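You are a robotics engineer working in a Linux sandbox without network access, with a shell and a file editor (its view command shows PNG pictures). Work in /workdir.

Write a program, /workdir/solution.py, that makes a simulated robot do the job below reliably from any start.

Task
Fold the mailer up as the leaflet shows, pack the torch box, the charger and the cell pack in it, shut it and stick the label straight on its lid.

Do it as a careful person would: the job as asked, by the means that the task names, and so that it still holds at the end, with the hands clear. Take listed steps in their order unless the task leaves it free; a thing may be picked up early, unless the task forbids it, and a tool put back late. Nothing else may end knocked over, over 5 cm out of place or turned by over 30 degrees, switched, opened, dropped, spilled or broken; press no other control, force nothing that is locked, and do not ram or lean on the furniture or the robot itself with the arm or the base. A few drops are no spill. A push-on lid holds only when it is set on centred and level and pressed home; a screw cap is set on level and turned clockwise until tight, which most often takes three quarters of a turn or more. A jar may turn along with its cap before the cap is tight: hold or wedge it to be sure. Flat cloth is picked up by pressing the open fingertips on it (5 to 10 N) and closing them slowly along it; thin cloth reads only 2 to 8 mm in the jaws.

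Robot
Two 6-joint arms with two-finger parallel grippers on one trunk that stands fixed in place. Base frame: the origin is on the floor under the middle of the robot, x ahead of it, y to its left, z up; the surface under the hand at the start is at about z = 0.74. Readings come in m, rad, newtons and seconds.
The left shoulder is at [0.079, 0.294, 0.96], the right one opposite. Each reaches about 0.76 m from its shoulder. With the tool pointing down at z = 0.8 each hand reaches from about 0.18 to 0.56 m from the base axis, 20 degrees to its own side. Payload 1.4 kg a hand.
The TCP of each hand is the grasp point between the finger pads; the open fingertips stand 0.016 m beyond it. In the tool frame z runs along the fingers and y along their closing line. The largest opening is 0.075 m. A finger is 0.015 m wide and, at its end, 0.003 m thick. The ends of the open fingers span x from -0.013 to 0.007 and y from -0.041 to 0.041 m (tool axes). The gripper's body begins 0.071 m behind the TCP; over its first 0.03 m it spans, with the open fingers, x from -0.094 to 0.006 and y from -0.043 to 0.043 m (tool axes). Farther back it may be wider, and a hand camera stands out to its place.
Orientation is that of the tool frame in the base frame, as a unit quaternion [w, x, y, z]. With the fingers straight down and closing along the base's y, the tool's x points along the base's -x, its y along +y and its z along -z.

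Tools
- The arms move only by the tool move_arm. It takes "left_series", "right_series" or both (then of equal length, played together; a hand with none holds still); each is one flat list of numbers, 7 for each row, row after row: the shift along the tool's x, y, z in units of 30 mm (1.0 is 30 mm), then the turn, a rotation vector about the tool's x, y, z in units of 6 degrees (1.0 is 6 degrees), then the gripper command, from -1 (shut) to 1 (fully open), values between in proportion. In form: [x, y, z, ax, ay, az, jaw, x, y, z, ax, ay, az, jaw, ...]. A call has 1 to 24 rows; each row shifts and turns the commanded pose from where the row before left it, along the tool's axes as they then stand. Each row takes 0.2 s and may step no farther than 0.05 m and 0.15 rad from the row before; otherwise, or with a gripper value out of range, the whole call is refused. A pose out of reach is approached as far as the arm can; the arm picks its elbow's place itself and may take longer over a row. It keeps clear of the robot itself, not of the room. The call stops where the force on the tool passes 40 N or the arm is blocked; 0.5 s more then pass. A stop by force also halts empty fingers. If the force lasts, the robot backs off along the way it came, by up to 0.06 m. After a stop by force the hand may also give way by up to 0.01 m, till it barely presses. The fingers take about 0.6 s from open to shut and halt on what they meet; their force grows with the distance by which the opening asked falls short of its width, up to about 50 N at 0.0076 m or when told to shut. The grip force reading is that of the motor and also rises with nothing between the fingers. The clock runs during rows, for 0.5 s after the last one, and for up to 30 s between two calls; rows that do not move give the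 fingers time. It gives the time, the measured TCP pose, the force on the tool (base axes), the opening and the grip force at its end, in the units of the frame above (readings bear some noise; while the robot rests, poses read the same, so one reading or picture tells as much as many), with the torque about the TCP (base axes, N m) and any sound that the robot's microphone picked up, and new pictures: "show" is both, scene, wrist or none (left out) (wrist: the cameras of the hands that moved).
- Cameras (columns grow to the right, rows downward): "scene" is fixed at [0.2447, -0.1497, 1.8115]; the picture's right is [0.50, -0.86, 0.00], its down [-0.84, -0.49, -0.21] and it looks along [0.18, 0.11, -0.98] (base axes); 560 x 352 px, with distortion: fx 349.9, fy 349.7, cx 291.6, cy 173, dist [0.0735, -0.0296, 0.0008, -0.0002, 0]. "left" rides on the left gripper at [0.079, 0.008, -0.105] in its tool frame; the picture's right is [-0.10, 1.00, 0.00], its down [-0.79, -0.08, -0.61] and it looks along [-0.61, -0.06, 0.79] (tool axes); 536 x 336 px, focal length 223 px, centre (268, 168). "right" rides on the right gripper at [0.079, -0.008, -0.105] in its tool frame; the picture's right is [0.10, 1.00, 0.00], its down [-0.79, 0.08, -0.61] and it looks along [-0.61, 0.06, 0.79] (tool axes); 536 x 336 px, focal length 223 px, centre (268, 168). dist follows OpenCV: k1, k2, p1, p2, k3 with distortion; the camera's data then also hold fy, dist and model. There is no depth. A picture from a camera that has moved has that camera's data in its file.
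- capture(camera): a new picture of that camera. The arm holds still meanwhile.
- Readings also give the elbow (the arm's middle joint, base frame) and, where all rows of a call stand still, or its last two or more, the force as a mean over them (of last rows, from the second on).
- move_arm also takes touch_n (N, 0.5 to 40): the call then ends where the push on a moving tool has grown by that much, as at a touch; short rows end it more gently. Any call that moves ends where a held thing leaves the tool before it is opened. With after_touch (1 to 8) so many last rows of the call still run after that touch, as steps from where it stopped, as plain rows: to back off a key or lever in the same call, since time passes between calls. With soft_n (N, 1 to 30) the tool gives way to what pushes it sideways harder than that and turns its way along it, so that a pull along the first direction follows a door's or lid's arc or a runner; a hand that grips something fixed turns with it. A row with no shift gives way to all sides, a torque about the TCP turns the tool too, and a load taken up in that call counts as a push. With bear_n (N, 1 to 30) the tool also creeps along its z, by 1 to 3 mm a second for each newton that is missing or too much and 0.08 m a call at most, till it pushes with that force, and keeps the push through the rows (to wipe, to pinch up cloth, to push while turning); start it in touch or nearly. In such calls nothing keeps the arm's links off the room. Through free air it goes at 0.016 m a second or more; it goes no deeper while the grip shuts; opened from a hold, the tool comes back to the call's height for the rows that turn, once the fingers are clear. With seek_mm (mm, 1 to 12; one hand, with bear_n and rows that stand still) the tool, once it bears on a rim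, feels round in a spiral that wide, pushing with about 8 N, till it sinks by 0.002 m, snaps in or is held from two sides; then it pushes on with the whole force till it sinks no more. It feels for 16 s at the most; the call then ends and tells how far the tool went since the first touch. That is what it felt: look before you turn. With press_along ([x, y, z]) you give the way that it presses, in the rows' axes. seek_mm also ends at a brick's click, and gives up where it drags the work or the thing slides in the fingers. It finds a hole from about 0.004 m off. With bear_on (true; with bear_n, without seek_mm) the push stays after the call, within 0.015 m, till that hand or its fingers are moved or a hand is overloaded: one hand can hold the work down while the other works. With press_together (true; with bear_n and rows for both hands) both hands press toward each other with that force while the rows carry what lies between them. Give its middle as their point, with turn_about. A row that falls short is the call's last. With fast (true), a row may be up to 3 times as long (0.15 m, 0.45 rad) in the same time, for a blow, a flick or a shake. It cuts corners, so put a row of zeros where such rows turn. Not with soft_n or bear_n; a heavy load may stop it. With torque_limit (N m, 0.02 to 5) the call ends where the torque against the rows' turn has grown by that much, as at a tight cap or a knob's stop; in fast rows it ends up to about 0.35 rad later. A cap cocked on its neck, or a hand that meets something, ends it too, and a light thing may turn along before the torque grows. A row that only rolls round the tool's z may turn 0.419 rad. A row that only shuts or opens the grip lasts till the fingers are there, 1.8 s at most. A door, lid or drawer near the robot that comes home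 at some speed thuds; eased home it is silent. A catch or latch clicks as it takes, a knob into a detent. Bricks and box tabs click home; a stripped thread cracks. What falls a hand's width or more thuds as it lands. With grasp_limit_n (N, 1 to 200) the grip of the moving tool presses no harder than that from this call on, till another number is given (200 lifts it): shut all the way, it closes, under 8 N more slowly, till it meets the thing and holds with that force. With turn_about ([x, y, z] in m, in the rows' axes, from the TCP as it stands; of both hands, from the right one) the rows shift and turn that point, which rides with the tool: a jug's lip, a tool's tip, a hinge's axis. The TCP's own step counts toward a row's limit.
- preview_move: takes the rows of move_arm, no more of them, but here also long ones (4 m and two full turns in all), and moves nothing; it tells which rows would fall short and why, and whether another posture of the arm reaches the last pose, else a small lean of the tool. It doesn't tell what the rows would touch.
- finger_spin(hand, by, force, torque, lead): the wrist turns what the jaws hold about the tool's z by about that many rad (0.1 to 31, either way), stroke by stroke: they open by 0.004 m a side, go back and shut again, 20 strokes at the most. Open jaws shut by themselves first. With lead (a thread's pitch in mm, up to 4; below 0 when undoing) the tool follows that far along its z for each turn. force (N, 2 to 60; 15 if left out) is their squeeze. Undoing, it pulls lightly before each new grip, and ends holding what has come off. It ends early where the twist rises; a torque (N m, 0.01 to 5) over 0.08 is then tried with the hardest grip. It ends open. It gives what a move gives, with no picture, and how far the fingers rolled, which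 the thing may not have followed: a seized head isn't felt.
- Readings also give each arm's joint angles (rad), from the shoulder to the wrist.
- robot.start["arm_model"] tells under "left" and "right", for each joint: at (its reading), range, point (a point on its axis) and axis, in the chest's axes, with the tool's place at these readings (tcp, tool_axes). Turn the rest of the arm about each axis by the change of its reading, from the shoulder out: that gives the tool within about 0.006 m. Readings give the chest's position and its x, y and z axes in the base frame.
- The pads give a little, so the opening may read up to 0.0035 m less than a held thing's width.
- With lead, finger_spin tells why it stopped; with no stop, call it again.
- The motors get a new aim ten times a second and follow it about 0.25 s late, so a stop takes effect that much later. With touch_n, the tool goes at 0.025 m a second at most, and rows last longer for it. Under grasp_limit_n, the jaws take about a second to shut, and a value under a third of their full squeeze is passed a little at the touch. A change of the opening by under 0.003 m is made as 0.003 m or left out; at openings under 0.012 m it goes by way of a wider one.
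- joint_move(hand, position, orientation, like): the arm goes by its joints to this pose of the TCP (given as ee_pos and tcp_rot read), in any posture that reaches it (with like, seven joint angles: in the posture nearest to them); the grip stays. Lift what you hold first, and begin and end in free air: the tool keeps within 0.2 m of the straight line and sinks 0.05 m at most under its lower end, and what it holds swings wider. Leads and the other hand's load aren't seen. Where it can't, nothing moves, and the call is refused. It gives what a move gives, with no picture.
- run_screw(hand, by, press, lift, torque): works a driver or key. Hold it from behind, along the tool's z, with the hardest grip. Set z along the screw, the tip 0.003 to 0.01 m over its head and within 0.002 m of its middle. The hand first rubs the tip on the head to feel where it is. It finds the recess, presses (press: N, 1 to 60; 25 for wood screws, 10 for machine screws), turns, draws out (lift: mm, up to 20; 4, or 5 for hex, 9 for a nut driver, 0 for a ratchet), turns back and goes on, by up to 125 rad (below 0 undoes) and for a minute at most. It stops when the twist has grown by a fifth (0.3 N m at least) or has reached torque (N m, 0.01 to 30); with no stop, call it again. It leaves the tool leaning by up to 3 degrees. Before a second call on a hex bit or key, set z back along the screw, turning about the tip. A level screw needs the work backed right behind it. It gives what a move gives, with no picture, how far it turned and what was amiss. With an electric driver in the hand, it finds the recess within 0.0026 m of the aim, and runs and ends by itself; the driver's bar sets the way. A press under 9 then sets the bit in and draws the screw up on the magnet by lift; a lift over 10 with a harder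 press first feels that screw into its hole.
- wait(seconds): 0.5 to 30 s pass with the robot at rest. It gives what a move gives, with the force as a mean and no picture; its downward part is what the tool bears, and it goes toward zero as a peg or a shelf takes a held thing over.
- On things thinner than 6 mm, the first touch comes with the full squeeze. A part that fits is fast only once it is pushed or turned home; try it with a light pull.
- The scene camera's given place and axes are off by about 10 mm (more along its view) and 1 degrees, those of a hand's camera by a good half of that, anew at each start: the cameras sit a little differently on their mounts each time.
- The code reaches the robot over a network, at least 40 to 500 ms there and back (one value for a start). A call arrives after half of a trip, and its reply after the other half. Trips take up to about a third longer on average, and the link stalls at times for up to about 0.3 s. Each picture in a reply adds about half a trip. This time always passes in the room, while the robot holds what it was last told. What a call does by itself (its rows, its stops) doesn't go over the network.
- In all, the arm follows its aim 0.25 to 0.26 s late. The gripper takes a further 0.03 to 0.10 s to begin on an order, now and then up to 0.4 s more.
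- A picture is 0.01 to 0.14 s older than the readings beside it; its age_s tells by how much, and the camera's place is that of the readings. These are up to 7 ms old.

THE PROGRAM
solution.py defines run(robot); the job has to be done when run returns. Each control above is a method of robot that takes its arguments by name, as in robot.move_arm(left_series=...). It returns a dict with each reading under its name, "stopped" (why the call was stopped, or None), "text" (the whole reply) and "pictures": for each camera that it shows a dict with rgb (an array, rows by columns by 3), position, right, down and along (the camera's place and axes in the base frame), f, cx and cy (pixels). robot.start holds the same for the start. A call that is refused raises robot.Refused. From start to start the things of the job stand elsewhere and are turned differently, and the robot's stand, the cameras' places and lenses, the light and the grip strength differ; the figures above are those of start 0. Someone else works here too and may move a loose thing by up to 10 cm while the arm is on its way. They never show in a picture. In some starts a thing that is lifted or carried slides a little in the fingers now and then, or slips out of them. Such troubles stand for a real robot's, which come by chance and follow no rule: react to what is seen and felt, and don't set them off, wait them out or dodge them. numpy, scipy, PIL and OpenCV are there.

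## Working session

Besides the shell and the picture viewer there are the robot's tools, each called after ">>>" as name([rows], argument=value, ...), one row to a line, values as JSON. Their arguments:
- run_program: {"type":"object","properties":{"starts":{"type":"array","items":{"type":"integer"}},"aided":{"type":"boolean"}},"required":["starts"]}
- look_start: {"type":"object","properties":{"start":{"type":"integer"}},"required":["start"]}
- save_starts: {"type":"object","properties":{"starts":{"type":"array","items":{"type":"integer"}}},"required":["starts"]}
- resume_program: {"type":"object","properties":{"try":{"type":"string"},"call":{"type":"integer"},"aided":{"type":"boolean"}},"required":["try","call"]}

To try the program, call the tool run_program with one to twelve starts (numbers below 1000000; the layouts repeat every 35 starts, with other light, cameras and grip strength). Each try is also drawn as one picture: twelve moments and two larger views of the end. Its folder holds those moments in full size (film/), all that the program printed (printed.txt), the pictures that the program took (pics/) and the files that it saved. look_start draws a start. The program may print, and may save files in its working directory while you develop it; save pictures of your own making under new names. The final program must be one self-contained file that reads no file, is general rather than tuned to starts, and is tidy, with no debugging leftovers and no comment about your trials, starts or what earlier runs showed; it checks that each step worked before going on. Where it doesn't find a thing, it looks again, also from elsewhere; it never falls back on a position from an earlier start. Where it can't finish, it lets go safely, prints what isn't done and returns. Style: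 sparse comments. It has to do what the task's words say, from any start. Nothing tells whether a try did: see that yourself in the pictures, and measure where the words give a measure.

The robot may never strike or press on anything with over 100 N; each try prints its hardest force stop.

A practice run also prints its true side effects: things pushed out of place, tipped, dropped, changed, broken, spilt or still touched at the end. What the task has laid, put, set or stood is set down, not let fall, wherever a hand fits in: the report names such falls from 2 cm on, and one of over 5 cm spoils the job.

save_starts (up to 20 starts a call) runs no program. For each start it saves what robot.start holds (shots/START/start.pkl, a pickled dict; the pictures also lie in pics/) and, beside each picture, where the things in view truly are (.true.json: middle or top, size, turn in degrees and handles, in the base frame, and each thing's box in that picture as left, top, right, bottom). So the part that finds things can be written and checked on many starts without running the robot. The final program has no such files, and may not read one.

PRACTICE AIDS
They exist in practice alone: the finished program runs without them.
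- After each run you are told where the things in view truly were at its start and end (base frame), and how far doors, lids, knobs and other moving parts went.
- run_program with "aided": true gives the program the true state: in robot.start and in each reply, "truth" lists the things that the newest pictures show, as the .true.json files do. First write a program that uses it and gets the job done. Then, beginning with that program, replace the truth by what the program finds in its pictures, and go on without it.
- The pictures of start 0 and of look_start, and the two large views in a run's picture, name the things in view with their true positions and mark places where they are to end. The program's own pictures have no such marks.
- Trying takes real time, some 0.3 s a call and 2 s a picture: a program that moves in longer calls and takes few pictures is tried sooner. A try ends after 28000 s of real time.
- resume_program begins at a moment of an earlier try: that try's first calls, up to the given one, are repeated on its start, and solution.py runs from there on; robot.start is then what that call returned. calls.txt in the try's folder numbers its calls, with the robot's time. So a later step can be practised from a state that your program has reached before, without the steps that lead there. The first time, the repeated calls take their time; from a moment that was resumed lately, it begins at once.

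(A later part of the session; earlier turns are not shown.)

```bash
cd /workdir && cut -c1-190 runs/100_start9/log.txt | grep -v '^[0-9]* 0\.' | sed 's/ | = .*//' | sed -n '4,150p'
```

```text
#62 found torch box (373 479 84) off -4 6 -0
#62 found charger (270 329 -29) off -2 12 -2
#65 found cell pack (322 -254 5) off 1 -0 -1
#65 survey
== survey #65 t=136 real=197 cpu=13
#65 site flat (372 155 -84) 0.004868 0.02245 0
#65 site right ears (371 224 -86) 0.01271 0.05796 0
#65 site left ears (364 83 -94) 0.001965 0.04726 9.374e-07
#65 site left side (453 160 -89) 0.0049 0.04585 0
#65 site right side (463 279 -75) 0.01855 0.02677 0
#65 site packing (404 72 -85) 0.00144 0.02238 0
#65 parking charger 0.02 (274 516 -10)
#65 grasp l 0.0241 tip -476 -129 226 F 1 -0 -1 w74.9
#68 hover charger (267 319 151) off 1 2 -1
#72 pick charger [0.394 -5.48 3.2] 0.0314
#82 found charger (276 517 167) off 3 4 -3
#82 parking charger 0.031 (276 517 167)
#82 parking cell pack 0.031 (322 -254 5)
#82 parking torch box 0.01919 (370 516 -21)
#82 grasp l 0.02485 tip -302 -34 192 F -1 1 0 w41.6
#84 hover torch box (374 477 85) off -2 7 0
#87 pick torch box [1.16 3.93 4.37] 0
#92 found torch box (415 537 80) off -3 7 1
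#92 parking torch box 0.02481 (415 537 80)
#92 parked
== parked #92 t=185 real=277 cpu=20
   look #99 q0.84/333 dM 0 0 -0.0
   ! #105 right hand : row 7 (row 7: the arm can't take that pose from this posture; short by 0.009 m and 0.0 rad)
   look #108 q0.81/376 dM -1 1 -0.7
#108 slid (372 155 -84)
   ! #109 left hand : row 2 (row 2: the arm would meet the other arm; short by 0.013 m and 0.017 rad)
   ! #110 left hand : row 1 (row 1: the arm would meet the other arm; short by 0.022 m and 0.035 rad)
   ! #112 left hand : row 1 (row 1: the arm would meet the other arm; short by 0.006 m and 0.017 rad)
   ! #113 left hand : row 1 (row 1: the arm would meet the other arm; short by 0.006 m and 0.017 rad)
   look #119 q0.81/366 dM 0 1 -0.6
   look #128 q0.85/397 dM -0 1 -0.2
#128 slid (372 155 -84)
   look #134 q0.81/355 dM -0 1 -0.3
   look #143 q0.82/382 dM -0 1 -0.4
#143 slid (372 155 -84)
#143 placed
== placed #143 t=243 real=375 cpu=24
   look #150 q0.84/376 dM -1 0 -0.5
#153 pin r tip 27 22 -5 F -0 2 20 w0.0
   look #160 q0.87/263 dM -1 1 -0.6
#160 ear l 2.672 tip -141 87 53 F 1 3 -1 w70.0 | eLB=20 (375 154 -86)
#165 grip l 4.872 tip -108 94 15 F 0 -5 2 w5.6 | eLB=42 (375 154 -86)
   look #172 q0.85/380 dM -1 1 -0.5
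#172 raised | B=20 eLB=24 (375 154 -86)
   ! #179 right hand : row 7 (row 7: the arm would meet the robot's body; short by 0.009 m and 0.017 rad)
   ! #180 right hand : row 1 (row 1: the arm would meet the robot's body; short by 0.012 m and 0.035 rad)
   ! #181 right hand : row 1 (row 1: the arm would meet the robot's body; short by 0.012 m and 0.035 rad)
#181 pin r tip 49 -43 -3 F 1 -1 17 w0.0
#182 in l tip -93 204 6 F -4 3 -0 w0.0 | B=21 eLB=24 wL=2 (380 152 -90)
#183 120 l tip -59 16 111 F -2 6 0 w0.0 | Lo=-8 Ro=2 B=110 lid=30 eRF=2 eLB=24 wL=11 floor=2 (386 147 -95)
#184 146 l tip -54 -15 93 F -3 7 9 w0.0 | Lo=-8 Ro=2 B=111 lid=49 tuck=-4 eRF=2 eLB=23 wL=13 floor=2 (386 147 -94)
   look #189 q0.70/251 dM 1 2 -0.7 B+14 eLB-13 wL-8
#189 back | B=56 eLB=22 wL=11 (382 144 -94)
#189 back
== back #189 t=318 real=491 cpu=27
   look #198 q0.80/321 dM 0 1 -0.8 B+7 lid-12
#198 over | B=48 lid=20 eLB=22 wL=11 floor=49 (384 143 -94)
#202 grip l tip -50 -42 119 F 0 0 -1 w2.6 | F=2 B=47 eLB=22 floor=47 (384 143 -94)
   ! #203 left hand : row 7 (row 7: joint 3 at its end (1 is at the shoulder); short by 0.011 m and 0.017 rad)
   ! #204 left hand : row 1 (row 1: joint 3 at its end (1 is at the shoulder); short by 0.011 m and 0.017 rad)
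   ! #205 left hand : row 1 (row 1: joint 3 at its end (1 is at the shoulder); short by 0.012 m and 0.017 rad)
#205 down l tip -10 -54 81 F 2 -1 2 w2.6 | Lo=3 F=18 B=47 eLB=22 floor=26 (391 180 -90)
   look #210 q0.76/209 dM 2 -0 0.2
#210 front | F=89 B=48 lid=20 eLB=22 wL=11 (379 227 -86)
== front #210 t=353 real=542 cpu=29
#213 F r tip 69 -47 31 F 1 5 2 w0.0 | F=88 B=48 eRF=162 eLB=22 (378 228 -86)
   look #217 q0.83/206 dM 2 2 0.1
#217 F off | F=89 eRF=86 eLB=22 (378 228 -86)
#219 B r tip 53 75 14 F 2 -2 1 w0.0 | F=89 B=56 lid=22 eRF=86 eRB=14 wR=54 (378 249 -79)
   look #223 q0.55/157 dM 1 0 -0.7 eRB+74 wR-54
#223 B off | F=89 eRF=86 eRB=14 wR=54 (378 249 -79)
   ! #224 left hand : row 5 (row 5: the arm would meet the other arm; short by 0.003 m and 0.0 rad)
   ! #225 left hand : row 1 (row 1: the arm would meet the other arm; short by 0.019 m and 0.035 rad)
   ! #226 left hand : row 1 (row 1: the arm would meet the other arm; short by 0.019 m and 0.035 rad)
   ! #227 left hand : row 1 (row 1: the arm would meet the other arm; short by 0.009 m and 0.017 rad)
   ! #228 left hand : row 1 (row 1: the arm would meet the other arm; short by 0.009 m and 0.017 rad)
   ! #229 left hand : row 1 (row 1: the arm would meet the other arm; short by 0.01 m and 0.017 rad)
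   ! #230 left hand : row 1 (row 1: the arm would meet the other arm; short by 0.01 m and 0.017 rad)
   ! #231 left hand : row 1 (row 1: the arm would meet the other arm; short by 0.01 m and 0.017 rad)
   ! #232 left hand : row 1 (row 1: the arm would meet the other arm; short by 0.01 m and 0.017 rad)
   look #237 q0.86/413 dM -0 2 -0.9
#240 hold r tip 27 -51 38 F -1 0 2 w2.6 | F=86 B=51 eRF=85 eRB=14 wR=53 (400 185 -87)
   look #246 q0.80/328 dM -1 2 -0.4
#249 F l tip -61 -52 36 F -1 3 -0 w0.0 | F=90 B=51 eLF=170 eRF=85 eLB=22 (382 169 -87)
   look #253 q0.80/235 dM -1 2 -0.4
#253 F off | F=90 eLF=89 eRF=85 eLB=22 wL=11 (381 169 -87)
#255 B l tip -57 73 17 F -1 -3 3 w0.0 | F=91 B=42 lid=23 eLF=89 eRF=85 eLB=172 wL=56 (381 160 -90)
   look #259 q0.65/248 dM 1 2 -0.1 wL-45
#259 B off | F=91 eLF=89 eRF=85 eLB=88 wL=56 (381 160 -90)
   look #264 q0.83/261 dM 1 2 -0.4
#264 nudged | F=91 B=57 eLF=89 eRF=85 eLB=88 wL=56 (380 161 -89)
#264 ears
== ears #264 t=444 real=801 cpu=34
   look #270 q0.52/159 dM 4 3 -0.9
#274 lift l tip -147 2 62 F -3 3 0 w0.0 | Li=15 Lt=65 Lo=10 F=90 B=56 eLF=89 eRF=85 eLB=88 wL=56 (453 154 -90)
   look #277 q0.76/204 dM 1 1 -0.3 Li+17 Lt-27 Lo+5
#277 out l tip -280 -16 51 F -0 -0 -0 w0.0 | Li=3 Lt=30 F=90 B=55 eLF=89 eRF=85 eRB=14 (453 155 -90)
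#279 in l tip -182 -3 5 F -4 2 -1 w0.0 | Li=8 Lt=45 Lo=2 F=90 B=55 eLF=89 eRF=85 eLB=88 (453 155 -90)
#281 up l tip -100 -8 77 F -0 -1 2 w0.0 | Li=5 Lt=36 Lo=84 F=90 B=55 eLF=89 eRF=85 eLB=88 wL=56 (454 155 -90)
   look #284 q0.82/224 dM 1 1 -0.3 Li+14 Lt-23 Lo+4
#284 back l tip -174 -6 67 F 2 -1 1 w70.0 | Li=4 Lt=30 Lo=45 F=90 B=55 eLF=89 eRF=85 eLB=88 wL=56 (454 155 -90)
#285 62 l tip -82 -10 71 F -4 1 0 w70.3 | Li=6 Lt=37 Lo=90 F=90 B=55 eLF=90 eRF=85 eLB=96 wL=56 (454 155 -90)
#286 45 l tip -76 -10 63 F -4 1 2 w61.1 | Li=14 Lt=54 Lo=90 F=90 B=56 eLF=92 eRF=85 eLB=102 wL=56 (455 154 -90)
#287 25 l tip -69 -1 67 F -5 -3 8 w55.1 | Li=28 Lt=48 Lo=91 F=90 B=57 eLF=117 eRF=85 eLB=104 wL=56 (459 149 -91)
#288 0 l tip -58 24 71 F -3 -7 21 w37.6 | Li=64 Lt=23 Lo=92 F=89 B=58 eLF=134 eRF=85 eLB=103 wL=56 (476 137 -94)
#289 wait l tip -59 25 67 F -2 -4 17 w37.3 | Li=62 Lt=32 Lo=91 F=88 B=62 eLF=109 eRF=85 eLB=105 wL=56 (476 137 -94)
#290 wait l tip -60 25 67 F -1 -5 17 w37.0 | Li=63 Lt=32 Lo=91 F=88 B=62 eLF=104 eRF=85 eLB=105 wL=56 (476 137 -94)
#291 wait l tip -60 26 67 F -0 -5 17 w37.0
#292 wait l tip -60 26 67 F -1 -5 17 w37.0 | Li=63 Lt=32 Lo=91 F=87 B=62 eLF=104 eRF=85 eLB=105 wL=56 (476 137 -94)
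#293 wait l tip -60 26 67 F -1 -6 17 w37.0
#294 wait l tip -60 26 67 F -1 -4 17 w37.0 | Li=63 Lt=32 Lo=91 F=87 B=63 eLF=104 eRF=85 eLB=105 wL=56 (476 137 -94)
#295 wait l tip -61 26 67 F -2 -6 17 w37.0 | Li=64 Lt=32 Lo=91 F=87 B=63 eLF=104 eRF=85 eLB=105 wL=56 (477 137 -94)
#296 wait l tip -61 26 67 F -1 -5 17 w37.0
#297 wait l tip -61 26 67 F -1 -6 16 w37.0
#298 wait l tip -61 26 67 F -1 -5 17 w37.0
#299 wait l tip -61 26 67 F -2 -6 17 w37.0
#300 wait l tip -61 27 67 F -2 -5 16 w37.0 | Li=64 Lt=32 Lo=91 F=87 B=64 eLF=104 eRF=85 eLB=105 wL=56 (477 137 -94)
#301 pinch l tip -80 22 67 F 1 -10 19 w31.7 | Li=77 Lt=21 Lo=92 F=84 B=64 eLF=115 eRF=85 eLB=105 wL=56 (491 138 -96)
#302 pinch l tip -81 22 67 F 1 -9 18 w31.7
#303 pinch l tip -81 22 67 F -0 -9 19 w31.7
#304 pinch l tip -81 22 67 F 0 -10 18 w31.4
#305 pinch l tip -81 22 67 F -1 -10 17 w30.7 | Li=80 Lt=19 Lo=92 F=84 B=64 eLF=116 eRF=85 eLB=104 wL=56 (491 138 -96)
#306 pinch l tip -81 23 67 F -1 -10 19 w29.7 | Li=82 Lt=17 Lo=93 F=84 B=64 eLF=122 eRF=85 eLB=104 wL=56 (491 138 -96)
#307 lean l tip -91 76 75 F 1 0 7 w0.0 | Li=52 Lt=38 Lo=90 F=82 B=64 lid=22 eLF=90 eRF=85 eLB=103 wL=56 (495 141 -96)
   ! #308 stopped in row 11 (left hand): the arm was blocked; the commanded pose is now the measured one
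#308 palm 8 l tip -91 90 88 F -1 0 0 w0.0 | Li=53 Lt=36 Lo=68 F=82 B=56 lid=22 eLF=89 eRF=85 eLB=90 wL=56 (502 141 -95)
   look #312 q0.63/169 dM 2 2 -1.1 Li+42 Lt+41 F+6 eLB-10
#312 locked 0 | Li=56 Lt=41 Lo=77 F=82 B=58 eLF=89 eRF=85 eLB=100 wL=56 (502 141 -95)
#312 l tip -91 -10 81 F -0 -1 -1 w39.9
== left #312 t=604 real=1386 cpu=37
#316 hold l tip -140 9 40 F -7 0 2 w2.6 | Li=45 Lt=49 Lo=6 F=84 eLF=89 eRF=85 eLB=69 wL=56 (503 126 -95)
   look #324 q0.20/58 dM -22 -4 -0.7 Lo+73 F+28 eLB+31
#328 lift r tip 140 -3 60 F 3 -7 -0 w0.0 | Li=57 Lt=39 Lo=5 eLF=89 eRF=85 eLB=69 eRB=14 wL=56 wR=53 (474 278 -72)
   look #331 q0.30/77 dM -18 -3 -0.8 Ri+6
#331 out r tip 279 -14 48 F -1 3 1 w0.0 | Li=57 Lt=39 Lo=5 F=53 B=55 eLF=89 eLB=69 wL=56 (474 277 -72)
#333 in r tip 174 -7 8 F 0 -3 1 w0.0 | Li=57 Lt=39 Lo=5 eLF=89 eRF=85 eLB=69 eRB=14 wL=56 wR=53 (474 277 -72)
#335 up r tip 87 -13 86 F -1 0 1 w0.0 | Li=57 Lt=38 Lo=5 F=53 eLF=89 eRF=85 eLB=69 eRB=14 wL=56 wR=53 (474 276 -72)
   look #338 q0.37/96 dM -14 -3 -3.7 Rt+4 Ro+47
#338 back r tip 151 -20 71 F -0 -1 -0 w70.0 | Li=57 Lt=38 Lo=5 eLF=89 eRF=85 eLB=69 eRB=14 wL=56 wR=53 (474 276 -72)
#339 62 r tip 65 -18 81 F 2 -2 0 w70.0 | Li=57 Lt=38 Lo=5 F=51 eLF=89 eRF=90 eLB=69 eRB=14 wL=56 wR=53 (474 275 -72)
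#340 45 r tip 59 -16 67 F 1 -1 2 w60.7 | Li=57 Lt=38 Lo=5 F=52 eLF=89 eRF=87 eLB=69 eRB=14 wL=56 wR=53 (474 275 -72)
#341 25 r tip 49 -15 57 F 3 -4 0 w54.8 | Li=57 Lt=38 Lo=5 F=50 B=55 eLF=89 eRF=91 eLB=69 eRB=14 wL=56 (474 275 -72)
```

```bash
cd /workdir && ls && wc -l *.py
```

```text
b.sh
cal1.py
cal2.py
calibs.py
cam.py
card.py
clr.py
crop.py
dev.py
devh.py
dry.py
dry2.py
eyes.py
geo.py
hands.py
job.py
job2.py
layouts.pkl
lib.py
m1.py
m2.py
m3.py
m4.py
m5.py
m6.py
mk.sh
mont.py
old
outl.py
pb.py
pics
poses.pkl
pr.sh
rec.py
res.py
resume.py
runs
see.py
shots
sites.py
solution.py
start0
stats.py
t1.py
t2.py
t3.py
t4.py
ti.py
tp.py
v
world.py
xl.py
    36 cal1.py
    50 cal2.py
     2 calibs.py
     8 cam.py
    65 card.py
    15 clr.py
     9 crop.py
    39 dev.py
   116 devh.py
    49 dry.py
    56 dry2.py
   218 eyes.py
    16 geo.py
   180 hands.py
   296 job.py
   195 job2.py
   282 lib.py
     4 m1.py
     7 m2.py
    26 m3.py
    29 m4.py
    27 m5.py
     6 m6.py
    14 mont.py
    45 outl.py
    17 pb.py
    20 rec.py
     4 res.py
     2 resume.py
   289 see.py
   128 sites.py
  1862 solution.py
    20 stats.py
    13 t1.py
    20 t2.py
    14 t3.py
    13 t4.py
    20 ti.py
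    31 tp.py
    85 world.py
    74 xl.py
  4402 total
```

```bash
cd /workdir && cat lib.py
```

```text
import numpy as np
import cv2
from scipy.spatial.transform import Rotation as Rot
from scipy.optimize import least_squares, minimize

HANDS = ('left', 'right')
SIDE = {'left': 1, 'right': -1}
OTHER = {'left': 'right', 'right': 'left'}
TABLE = 0.74
TIP, PALM = np.array([0.003, 0, 0.016]), np.array([0.003, 0, -0.071])
DOWN = np.diag([-1., 1., -1.])
EX, EY, EZ = np.eye(3)
rad, deg = np.radians, np.degrees
norm = np.linalg.norm
cv2.setNumThreads(1)


def vec(*a):
    return np.array(a, float)


def unit(v):
    return np.asarray(v, float) / norm(v)


def rot(v):
    return cv2.Rodrigues(np.asarray(v, float))[0]


def rotvec(R):
    return Rot.from_matrix(R).as_rotvec()


def frame(p, R=np.eye(3)):
    T = np.eye(4)
    T[:3, :3], T[:3, 3] = R, p
    return T


def inv(T):
    return frame(-T[:3, :3].T @ T[:3, 3], T[:3, :3].T)


def apply(T, pts):
    return np.asarray(pts, float) @ T[:3, :3].T + T[:3, 3]


def blend(A, B, s):
    return frame(A[:3, 3] + s * (B[:3, 3] - A[:3, 3]), A[:3, :3] @ rot(s * rotvec(A[:3, :3].T @ B[:3, :3])))


def about(point, turn):
    R = rot(turn)
    return frame(point - R @ point, R)


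def twist(x):
    return frame(x[:3], rot(x[3:6]))


def flat(x, y, yaw, z=TABLE):
    return frame([x, y, z], rot(EZ * yaw))


def heading(T):
    return np.arctan2(T[1, 0], T[0, 0])


def spread(A, B):
    """How far a hand's corners lie apart in two poses."""
    corners = vec([0, 0, 0.016], [-0.09, 0, -0.08], [0.09, 0, -0.12])
    return norm(apply(A, corners) - apply(B, corners), axis=1).max()


def wrap(a):
    return (a + np.pi) % (2 * np.pi) - np.pi


def ori(back, lean_back=0, lean_side=0):
    """Fingers down with their slanted side toward `back`, then swung toward it and to its left (degrees)."""
    return rot(EZ * rad(back)) @ rot(EX * rad(lean_side)) @ rot(-EY * rad(lean_back)) @ DOWN


# Arm geometry; joints are (azimuth, shoulder, elbow, wrist pitch, wrist yaw, roll).
UPPER, FORE, FORE_TILT, WRIST = 0.264, np.hypot(0.245, 0.06), np.arctan2(0.06, 0.245), 0.074
HAND = vec(0.044, 0, 0.1663)
TOOL0 = vec([0, 0, 1], [0, 1, 0], [-1, 0, 0])
Q_LO = vec(-2.5, -1.535, 0.30, -1.535, -1.535, -2.059)
Q_HI = vec(2.5, 2.059, 3.054, 1.535, 1.535, 2.059)


def shoulder(hand):
    return vec(0.06, 0.3 * SIDE[hand], 0.96)


def links(hand, q):
    """Elbow, wrist pitch point, wrist centre and tool frame."""
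    A = rot(EZ * q[0])
    a = q[1] + q[2] - np.pi / 2
    elbow = shoulder(hand) + A @ vec(0.02 + UPPER * np.sin(q[1]), 0, UPPER * np.cos(q[1]))
    pitch = elbow + A @ vec(np.cos(a - FORE_TILT), 0, -np.sin(a - FORE_TILT)) * FORE
    R = A @ rot(EY * (a + q[3]))
    centre = pitch + R[:, 0] * WRIST
    R = R @ rot(EZ * q[4]) @ rot(EX * q[5]) @ TOOL0
    return elbow, pitch, centre, frame(centre + R @ HAND, R)


def fk(hand, q):
    return links(hand, q)[3]


def ik(hand, T):
    """Joint angles and their least margin to a limit (below 0: out of reach)."""
    R = T[:3, :3]
    w = T[:3, 3] - R @ HAND - shoulder(hand)
    az = np.arctan2(w[1], w[0])
    M = rot(-EZ * az) @ R @ TOOL0.T
    yaw = np.arcsin(np.clip(M[1, 0], -1, 1))
    pitch = np.arctan2(-M[2, 0], M[0, 0])
    roll = np.arctan2(-M[1, 2], M[1, 1])
    x = np.hypot(w[0], w[1]) - 0.02 - WRIST * np.cos(pitch)
    z = w[2] + WRIST * np.sin(pitch)
    d = np.hypot(x, z)
    c = (d * d - UPPER ** 2 - FORE ** 2) / (2 * UPPER * FORE)
    bend = np.arccos(np.clip(c, -1, 1))
    q1 = np.arctan2(x, z) - np.arctan2(FORE * np.sin(bend), UPPER + FORE * np.cos(bend))
    q2 = bend + FORE_TILT
    q = vec(az, q1, q2, wrap(pitch - (q1 + q2 - np.pi / 2)), yaw, roll)
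    margin = min((q - Q_LO).min(), (Q_HI - q).min())
    return q, min(margin, 6 * (UPPER + FORE - d))


def mounting(hand, flaws):
    return frame(flaws[6:9]) @ about(shoulder(hand), flaws[9:12])


def bent(hand, T, change):
    """The pose T with the joints changed."""
    q = ik(hand, T)[0]
    return fk(hand, q + change) @ inv(fk(hand, q)) @ T


STIFF = vec(80, 80, 80, 10, 10, 10)


def forcing(hand, T, force, point):
    """The command under which the soft arm rests at T while `point` (tool frame) pushes with `force`."""
    q = ik(hand, T)[0]
    J = np.array([apply(fk(hand, q + d), point) - apply(fk(hand, q), point) for d in np.eye(6) * 1e-4]) / 1e-4
    return bent(hand, T, J @ force / STIFF)


# Balls (x, y, z, radius) that fill the hand and a shut finger, in the tool frame, and the wrist, about its centre.
HAND_BALLS = vec([-10, 32, -82, 15], [-10, 0, -84, 15], [-10, -32, -82, 15], [-86, 33, -80, 13], [-86, 0, -82, 13],
                 [-86, -33, -80, 13], [-48, 0, -98, 33], [-44, 0, -135, 35], [90, 0, -127, 15], [56, 0, -104, 14]) / 1000
FINGER_BALLS = vec([4, 2, 13, 3], [-9, 2, 13, 3], [1, 4, 0, 5], [-22, 4, 0, 4], [0, 6, -16, 7], [-19, 6, -16, 6],
                   [-37, 5, -16, 5], [-3, 9, -35, 9], [-28, 8, -35, 8], [-52, 7, -35, 7], [-6, 12, -58, 12],
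                   [-38, 11, -58, 11], [-70, 10, -58, 10]) / 1000
WRIST_BALLS = vec([0, 0, 13, 33], [0, 0, 45, 33], [4, 0, 76, 32], [-22, 0, 72, 32], [-71, 0, 7, 49]) / 1000


def placed(T, balls):
    return np.c_[apply(T, balls[:, :3]), balls[:, 3]]


def body(hand, T, jaw=0):
    """The balls that fill an arm."""
    q = ik(hand, T)[0]
    elbow, pitch, centre, _ = links(hand, q)
    W = frame(centre, rot(EZ * q[0]) @ rot(EY * (q[1] + q[2] + q[3] - np.pi / 2)))
    finger = FINGER_BALLS + [0, jaw / 2, 0, 0]
    fore = [[*(pitch + s * (elbow - pitch)), 0.035] for s in (0.25, 0.5, 0.75, 1)]
    return np.vstack([placed(T, np.vstack([finger, finger * [1, -1, 1, 1], HAND_BALLS])), placed(W, WRIST_BALLS), fore])


def gap(a, b):
    return (norm(a[..., None, :3] - b[:, :3], axis=-1) - a[..., 3:] - b[:, 3]).min(axis=(-2, -1))


def trunk_gap(T):
    """Room left between a hand and the robot's platform."""
    body, camera = apply(T, [[-0.044, 0, -0.075], [0.079, 0, -0.105]])
    return min(max(body[0] - 0.225, body[2] - 0.97, abs(body[1]) - 0.49), max(camera[0] - 0.2, camera[2] - 0.86),
               *(norm(camera - shoulder(h)) - 0.115 for h in HANDS))


class Stuck(Exception):
    pass


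class Rig:
    """Leads the hands by their true poses; `flaws` are the joints' offsets and the shift of each arm's foot."""

    def __init__(self, robot):
        self.robot, self.clicks = robot, 0
        self.note(robot.start)
        self.flaws = {h: np.zeros(12) for h in HANDS}
        self.cmd = {h: self.pose(h) for h in HANDS}
        self.jaw = {h: self.width(h) for h in HANDS}

    def note(self, reply):
        self.last, self.pictures = reply, dict(reply.get('pictures') or {})
        self.clicks += sum(line.count('click') for line in reply['text'].splitlines() if 'heard' in line)
        return reply

    def wait(self, seconds):
        return self.note(self.robot.wait(seconds=seconds))

    def reading(self, hand):
        w, x, y, z = self.last[hand + '_tcp_rot']
        return frame(self.last[hand + '_ee_pos'], Rot.from_quat([x, y, z, w]).as_matrix())

    def truly(self, hand, T):
        return mounting(hand, self.flaws[hand]) @ bent(hand, T, self.flaws[hand][:6])

    def as_read(self, hand, T):
        return bent(hand, inv(mounting(hand, self.flaws[hand])) @ T, -self.flaws[hand][:6])

    def pose(self, hand):
        return self.truly(hand, self.reading(hand))

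    def reach(self, hand, T):
        T = self.as_read(hand, T)
        return min(trunk_gap(T), ik(hand, T)[1] / 5)

    def width(self, hand):
        return self.last[hand + '_width']

    def force(self, hand):
        return np.array(self.last[hand + '_ft_force'])

    def play(self, paths, tries=2, **options):
        """paths: hand -> equally long lists of (pose, opening)."""
        n = len(next(iter(paths.values())))
        size = int(np.ceil(n / np.ceil(n / 24)))
        for i in range(0, n, size):
            call = dict(options)
            for hand, path in paths.items():
                rows, T = [], self.as_read(hand, self.cmd[hand])
                for U, jaw in path[i:i + size]:
                    D = inv(T) @ self.as_read(hand, U)
                    shift, turn = D[:3, 3], rotvec(D[:3, :3])
                    step = np.r_[shift, turn] / max(1, norm(shift) / 0.049, norm(turn) / 0.149)
                    rows += [*(step[:3] / 0.03), *(deg(step[3:]) / 6), np.clip(jaw / 0.0375 - 1, -1, 1)]
                    T = T @ twist(step)
                call[hand + '_series'] = [float(v) for v in rows]
                self.cmd[hand], self.jaw[hand] = U, jaw
            self.note(self.robot.move_arm(**call))
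            if self.last['stopped']:
                self.cmd = {h: self.pose(h) for h in HANDS}
                break
            if 'short by' in self.last['text']:
                off = sum(np.array([spread(T, self.pose(h)) for T, _ in path[i:i + size]]) for h, path in paths.items())
                done = i + len(off) - int(np.argmin(off[::-1]))
                for hand, path in paths.items():
                    self.cmd[hand], self.jaw[hand] = path[done - 1]
                if done < n and tries:
                    return self.play({h: path[done:] for h, path in paths.items()}, tries - 1, **options)
                break
        return self.last

    def move(self, step=0.03, turn=0.12, rest=0, left=None, right=None, **options):
        """Straight legs through waypoints, each a pose or (pose, opening); two hands keep in step."""
        ways = {h: w if isinstance(w, list) else [w] for h, w in (('left', left), ('right', right)) if w is not None}
        now = {h: (self.cmd[h], self.jaw[h]) for h in ways}
        paths = {h: [] for h in ways}
        for k in range(max(map(len, ways.values()))):
            goal, n = {}, 1
            for h, w in ways.items():
                g = w[min(k, len(w) - 1)]
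                goal[h] = g if isinstance(g, tuple) else (g, now[h][1])
                D = inv(now[h][0]) @ goal[h][0]
                n = max(n, int(np.ceil(max(norm(D[:3, 3]) / step, norm(rotvec(D[:3, :3])) / turn))))
            for h in ways:
                paths[h] += [(blend(now[h][0], goal[h][0], (i + 1) / n), goal[h][1]) for i in range(n)]
            now = goal
        for h in ways:
            paths[h] += [now[h]] * rest
        return self.play(paths, **options)

    def go(self, hand, way, **options):
        return self.move(**{hand: way}, **options)
```

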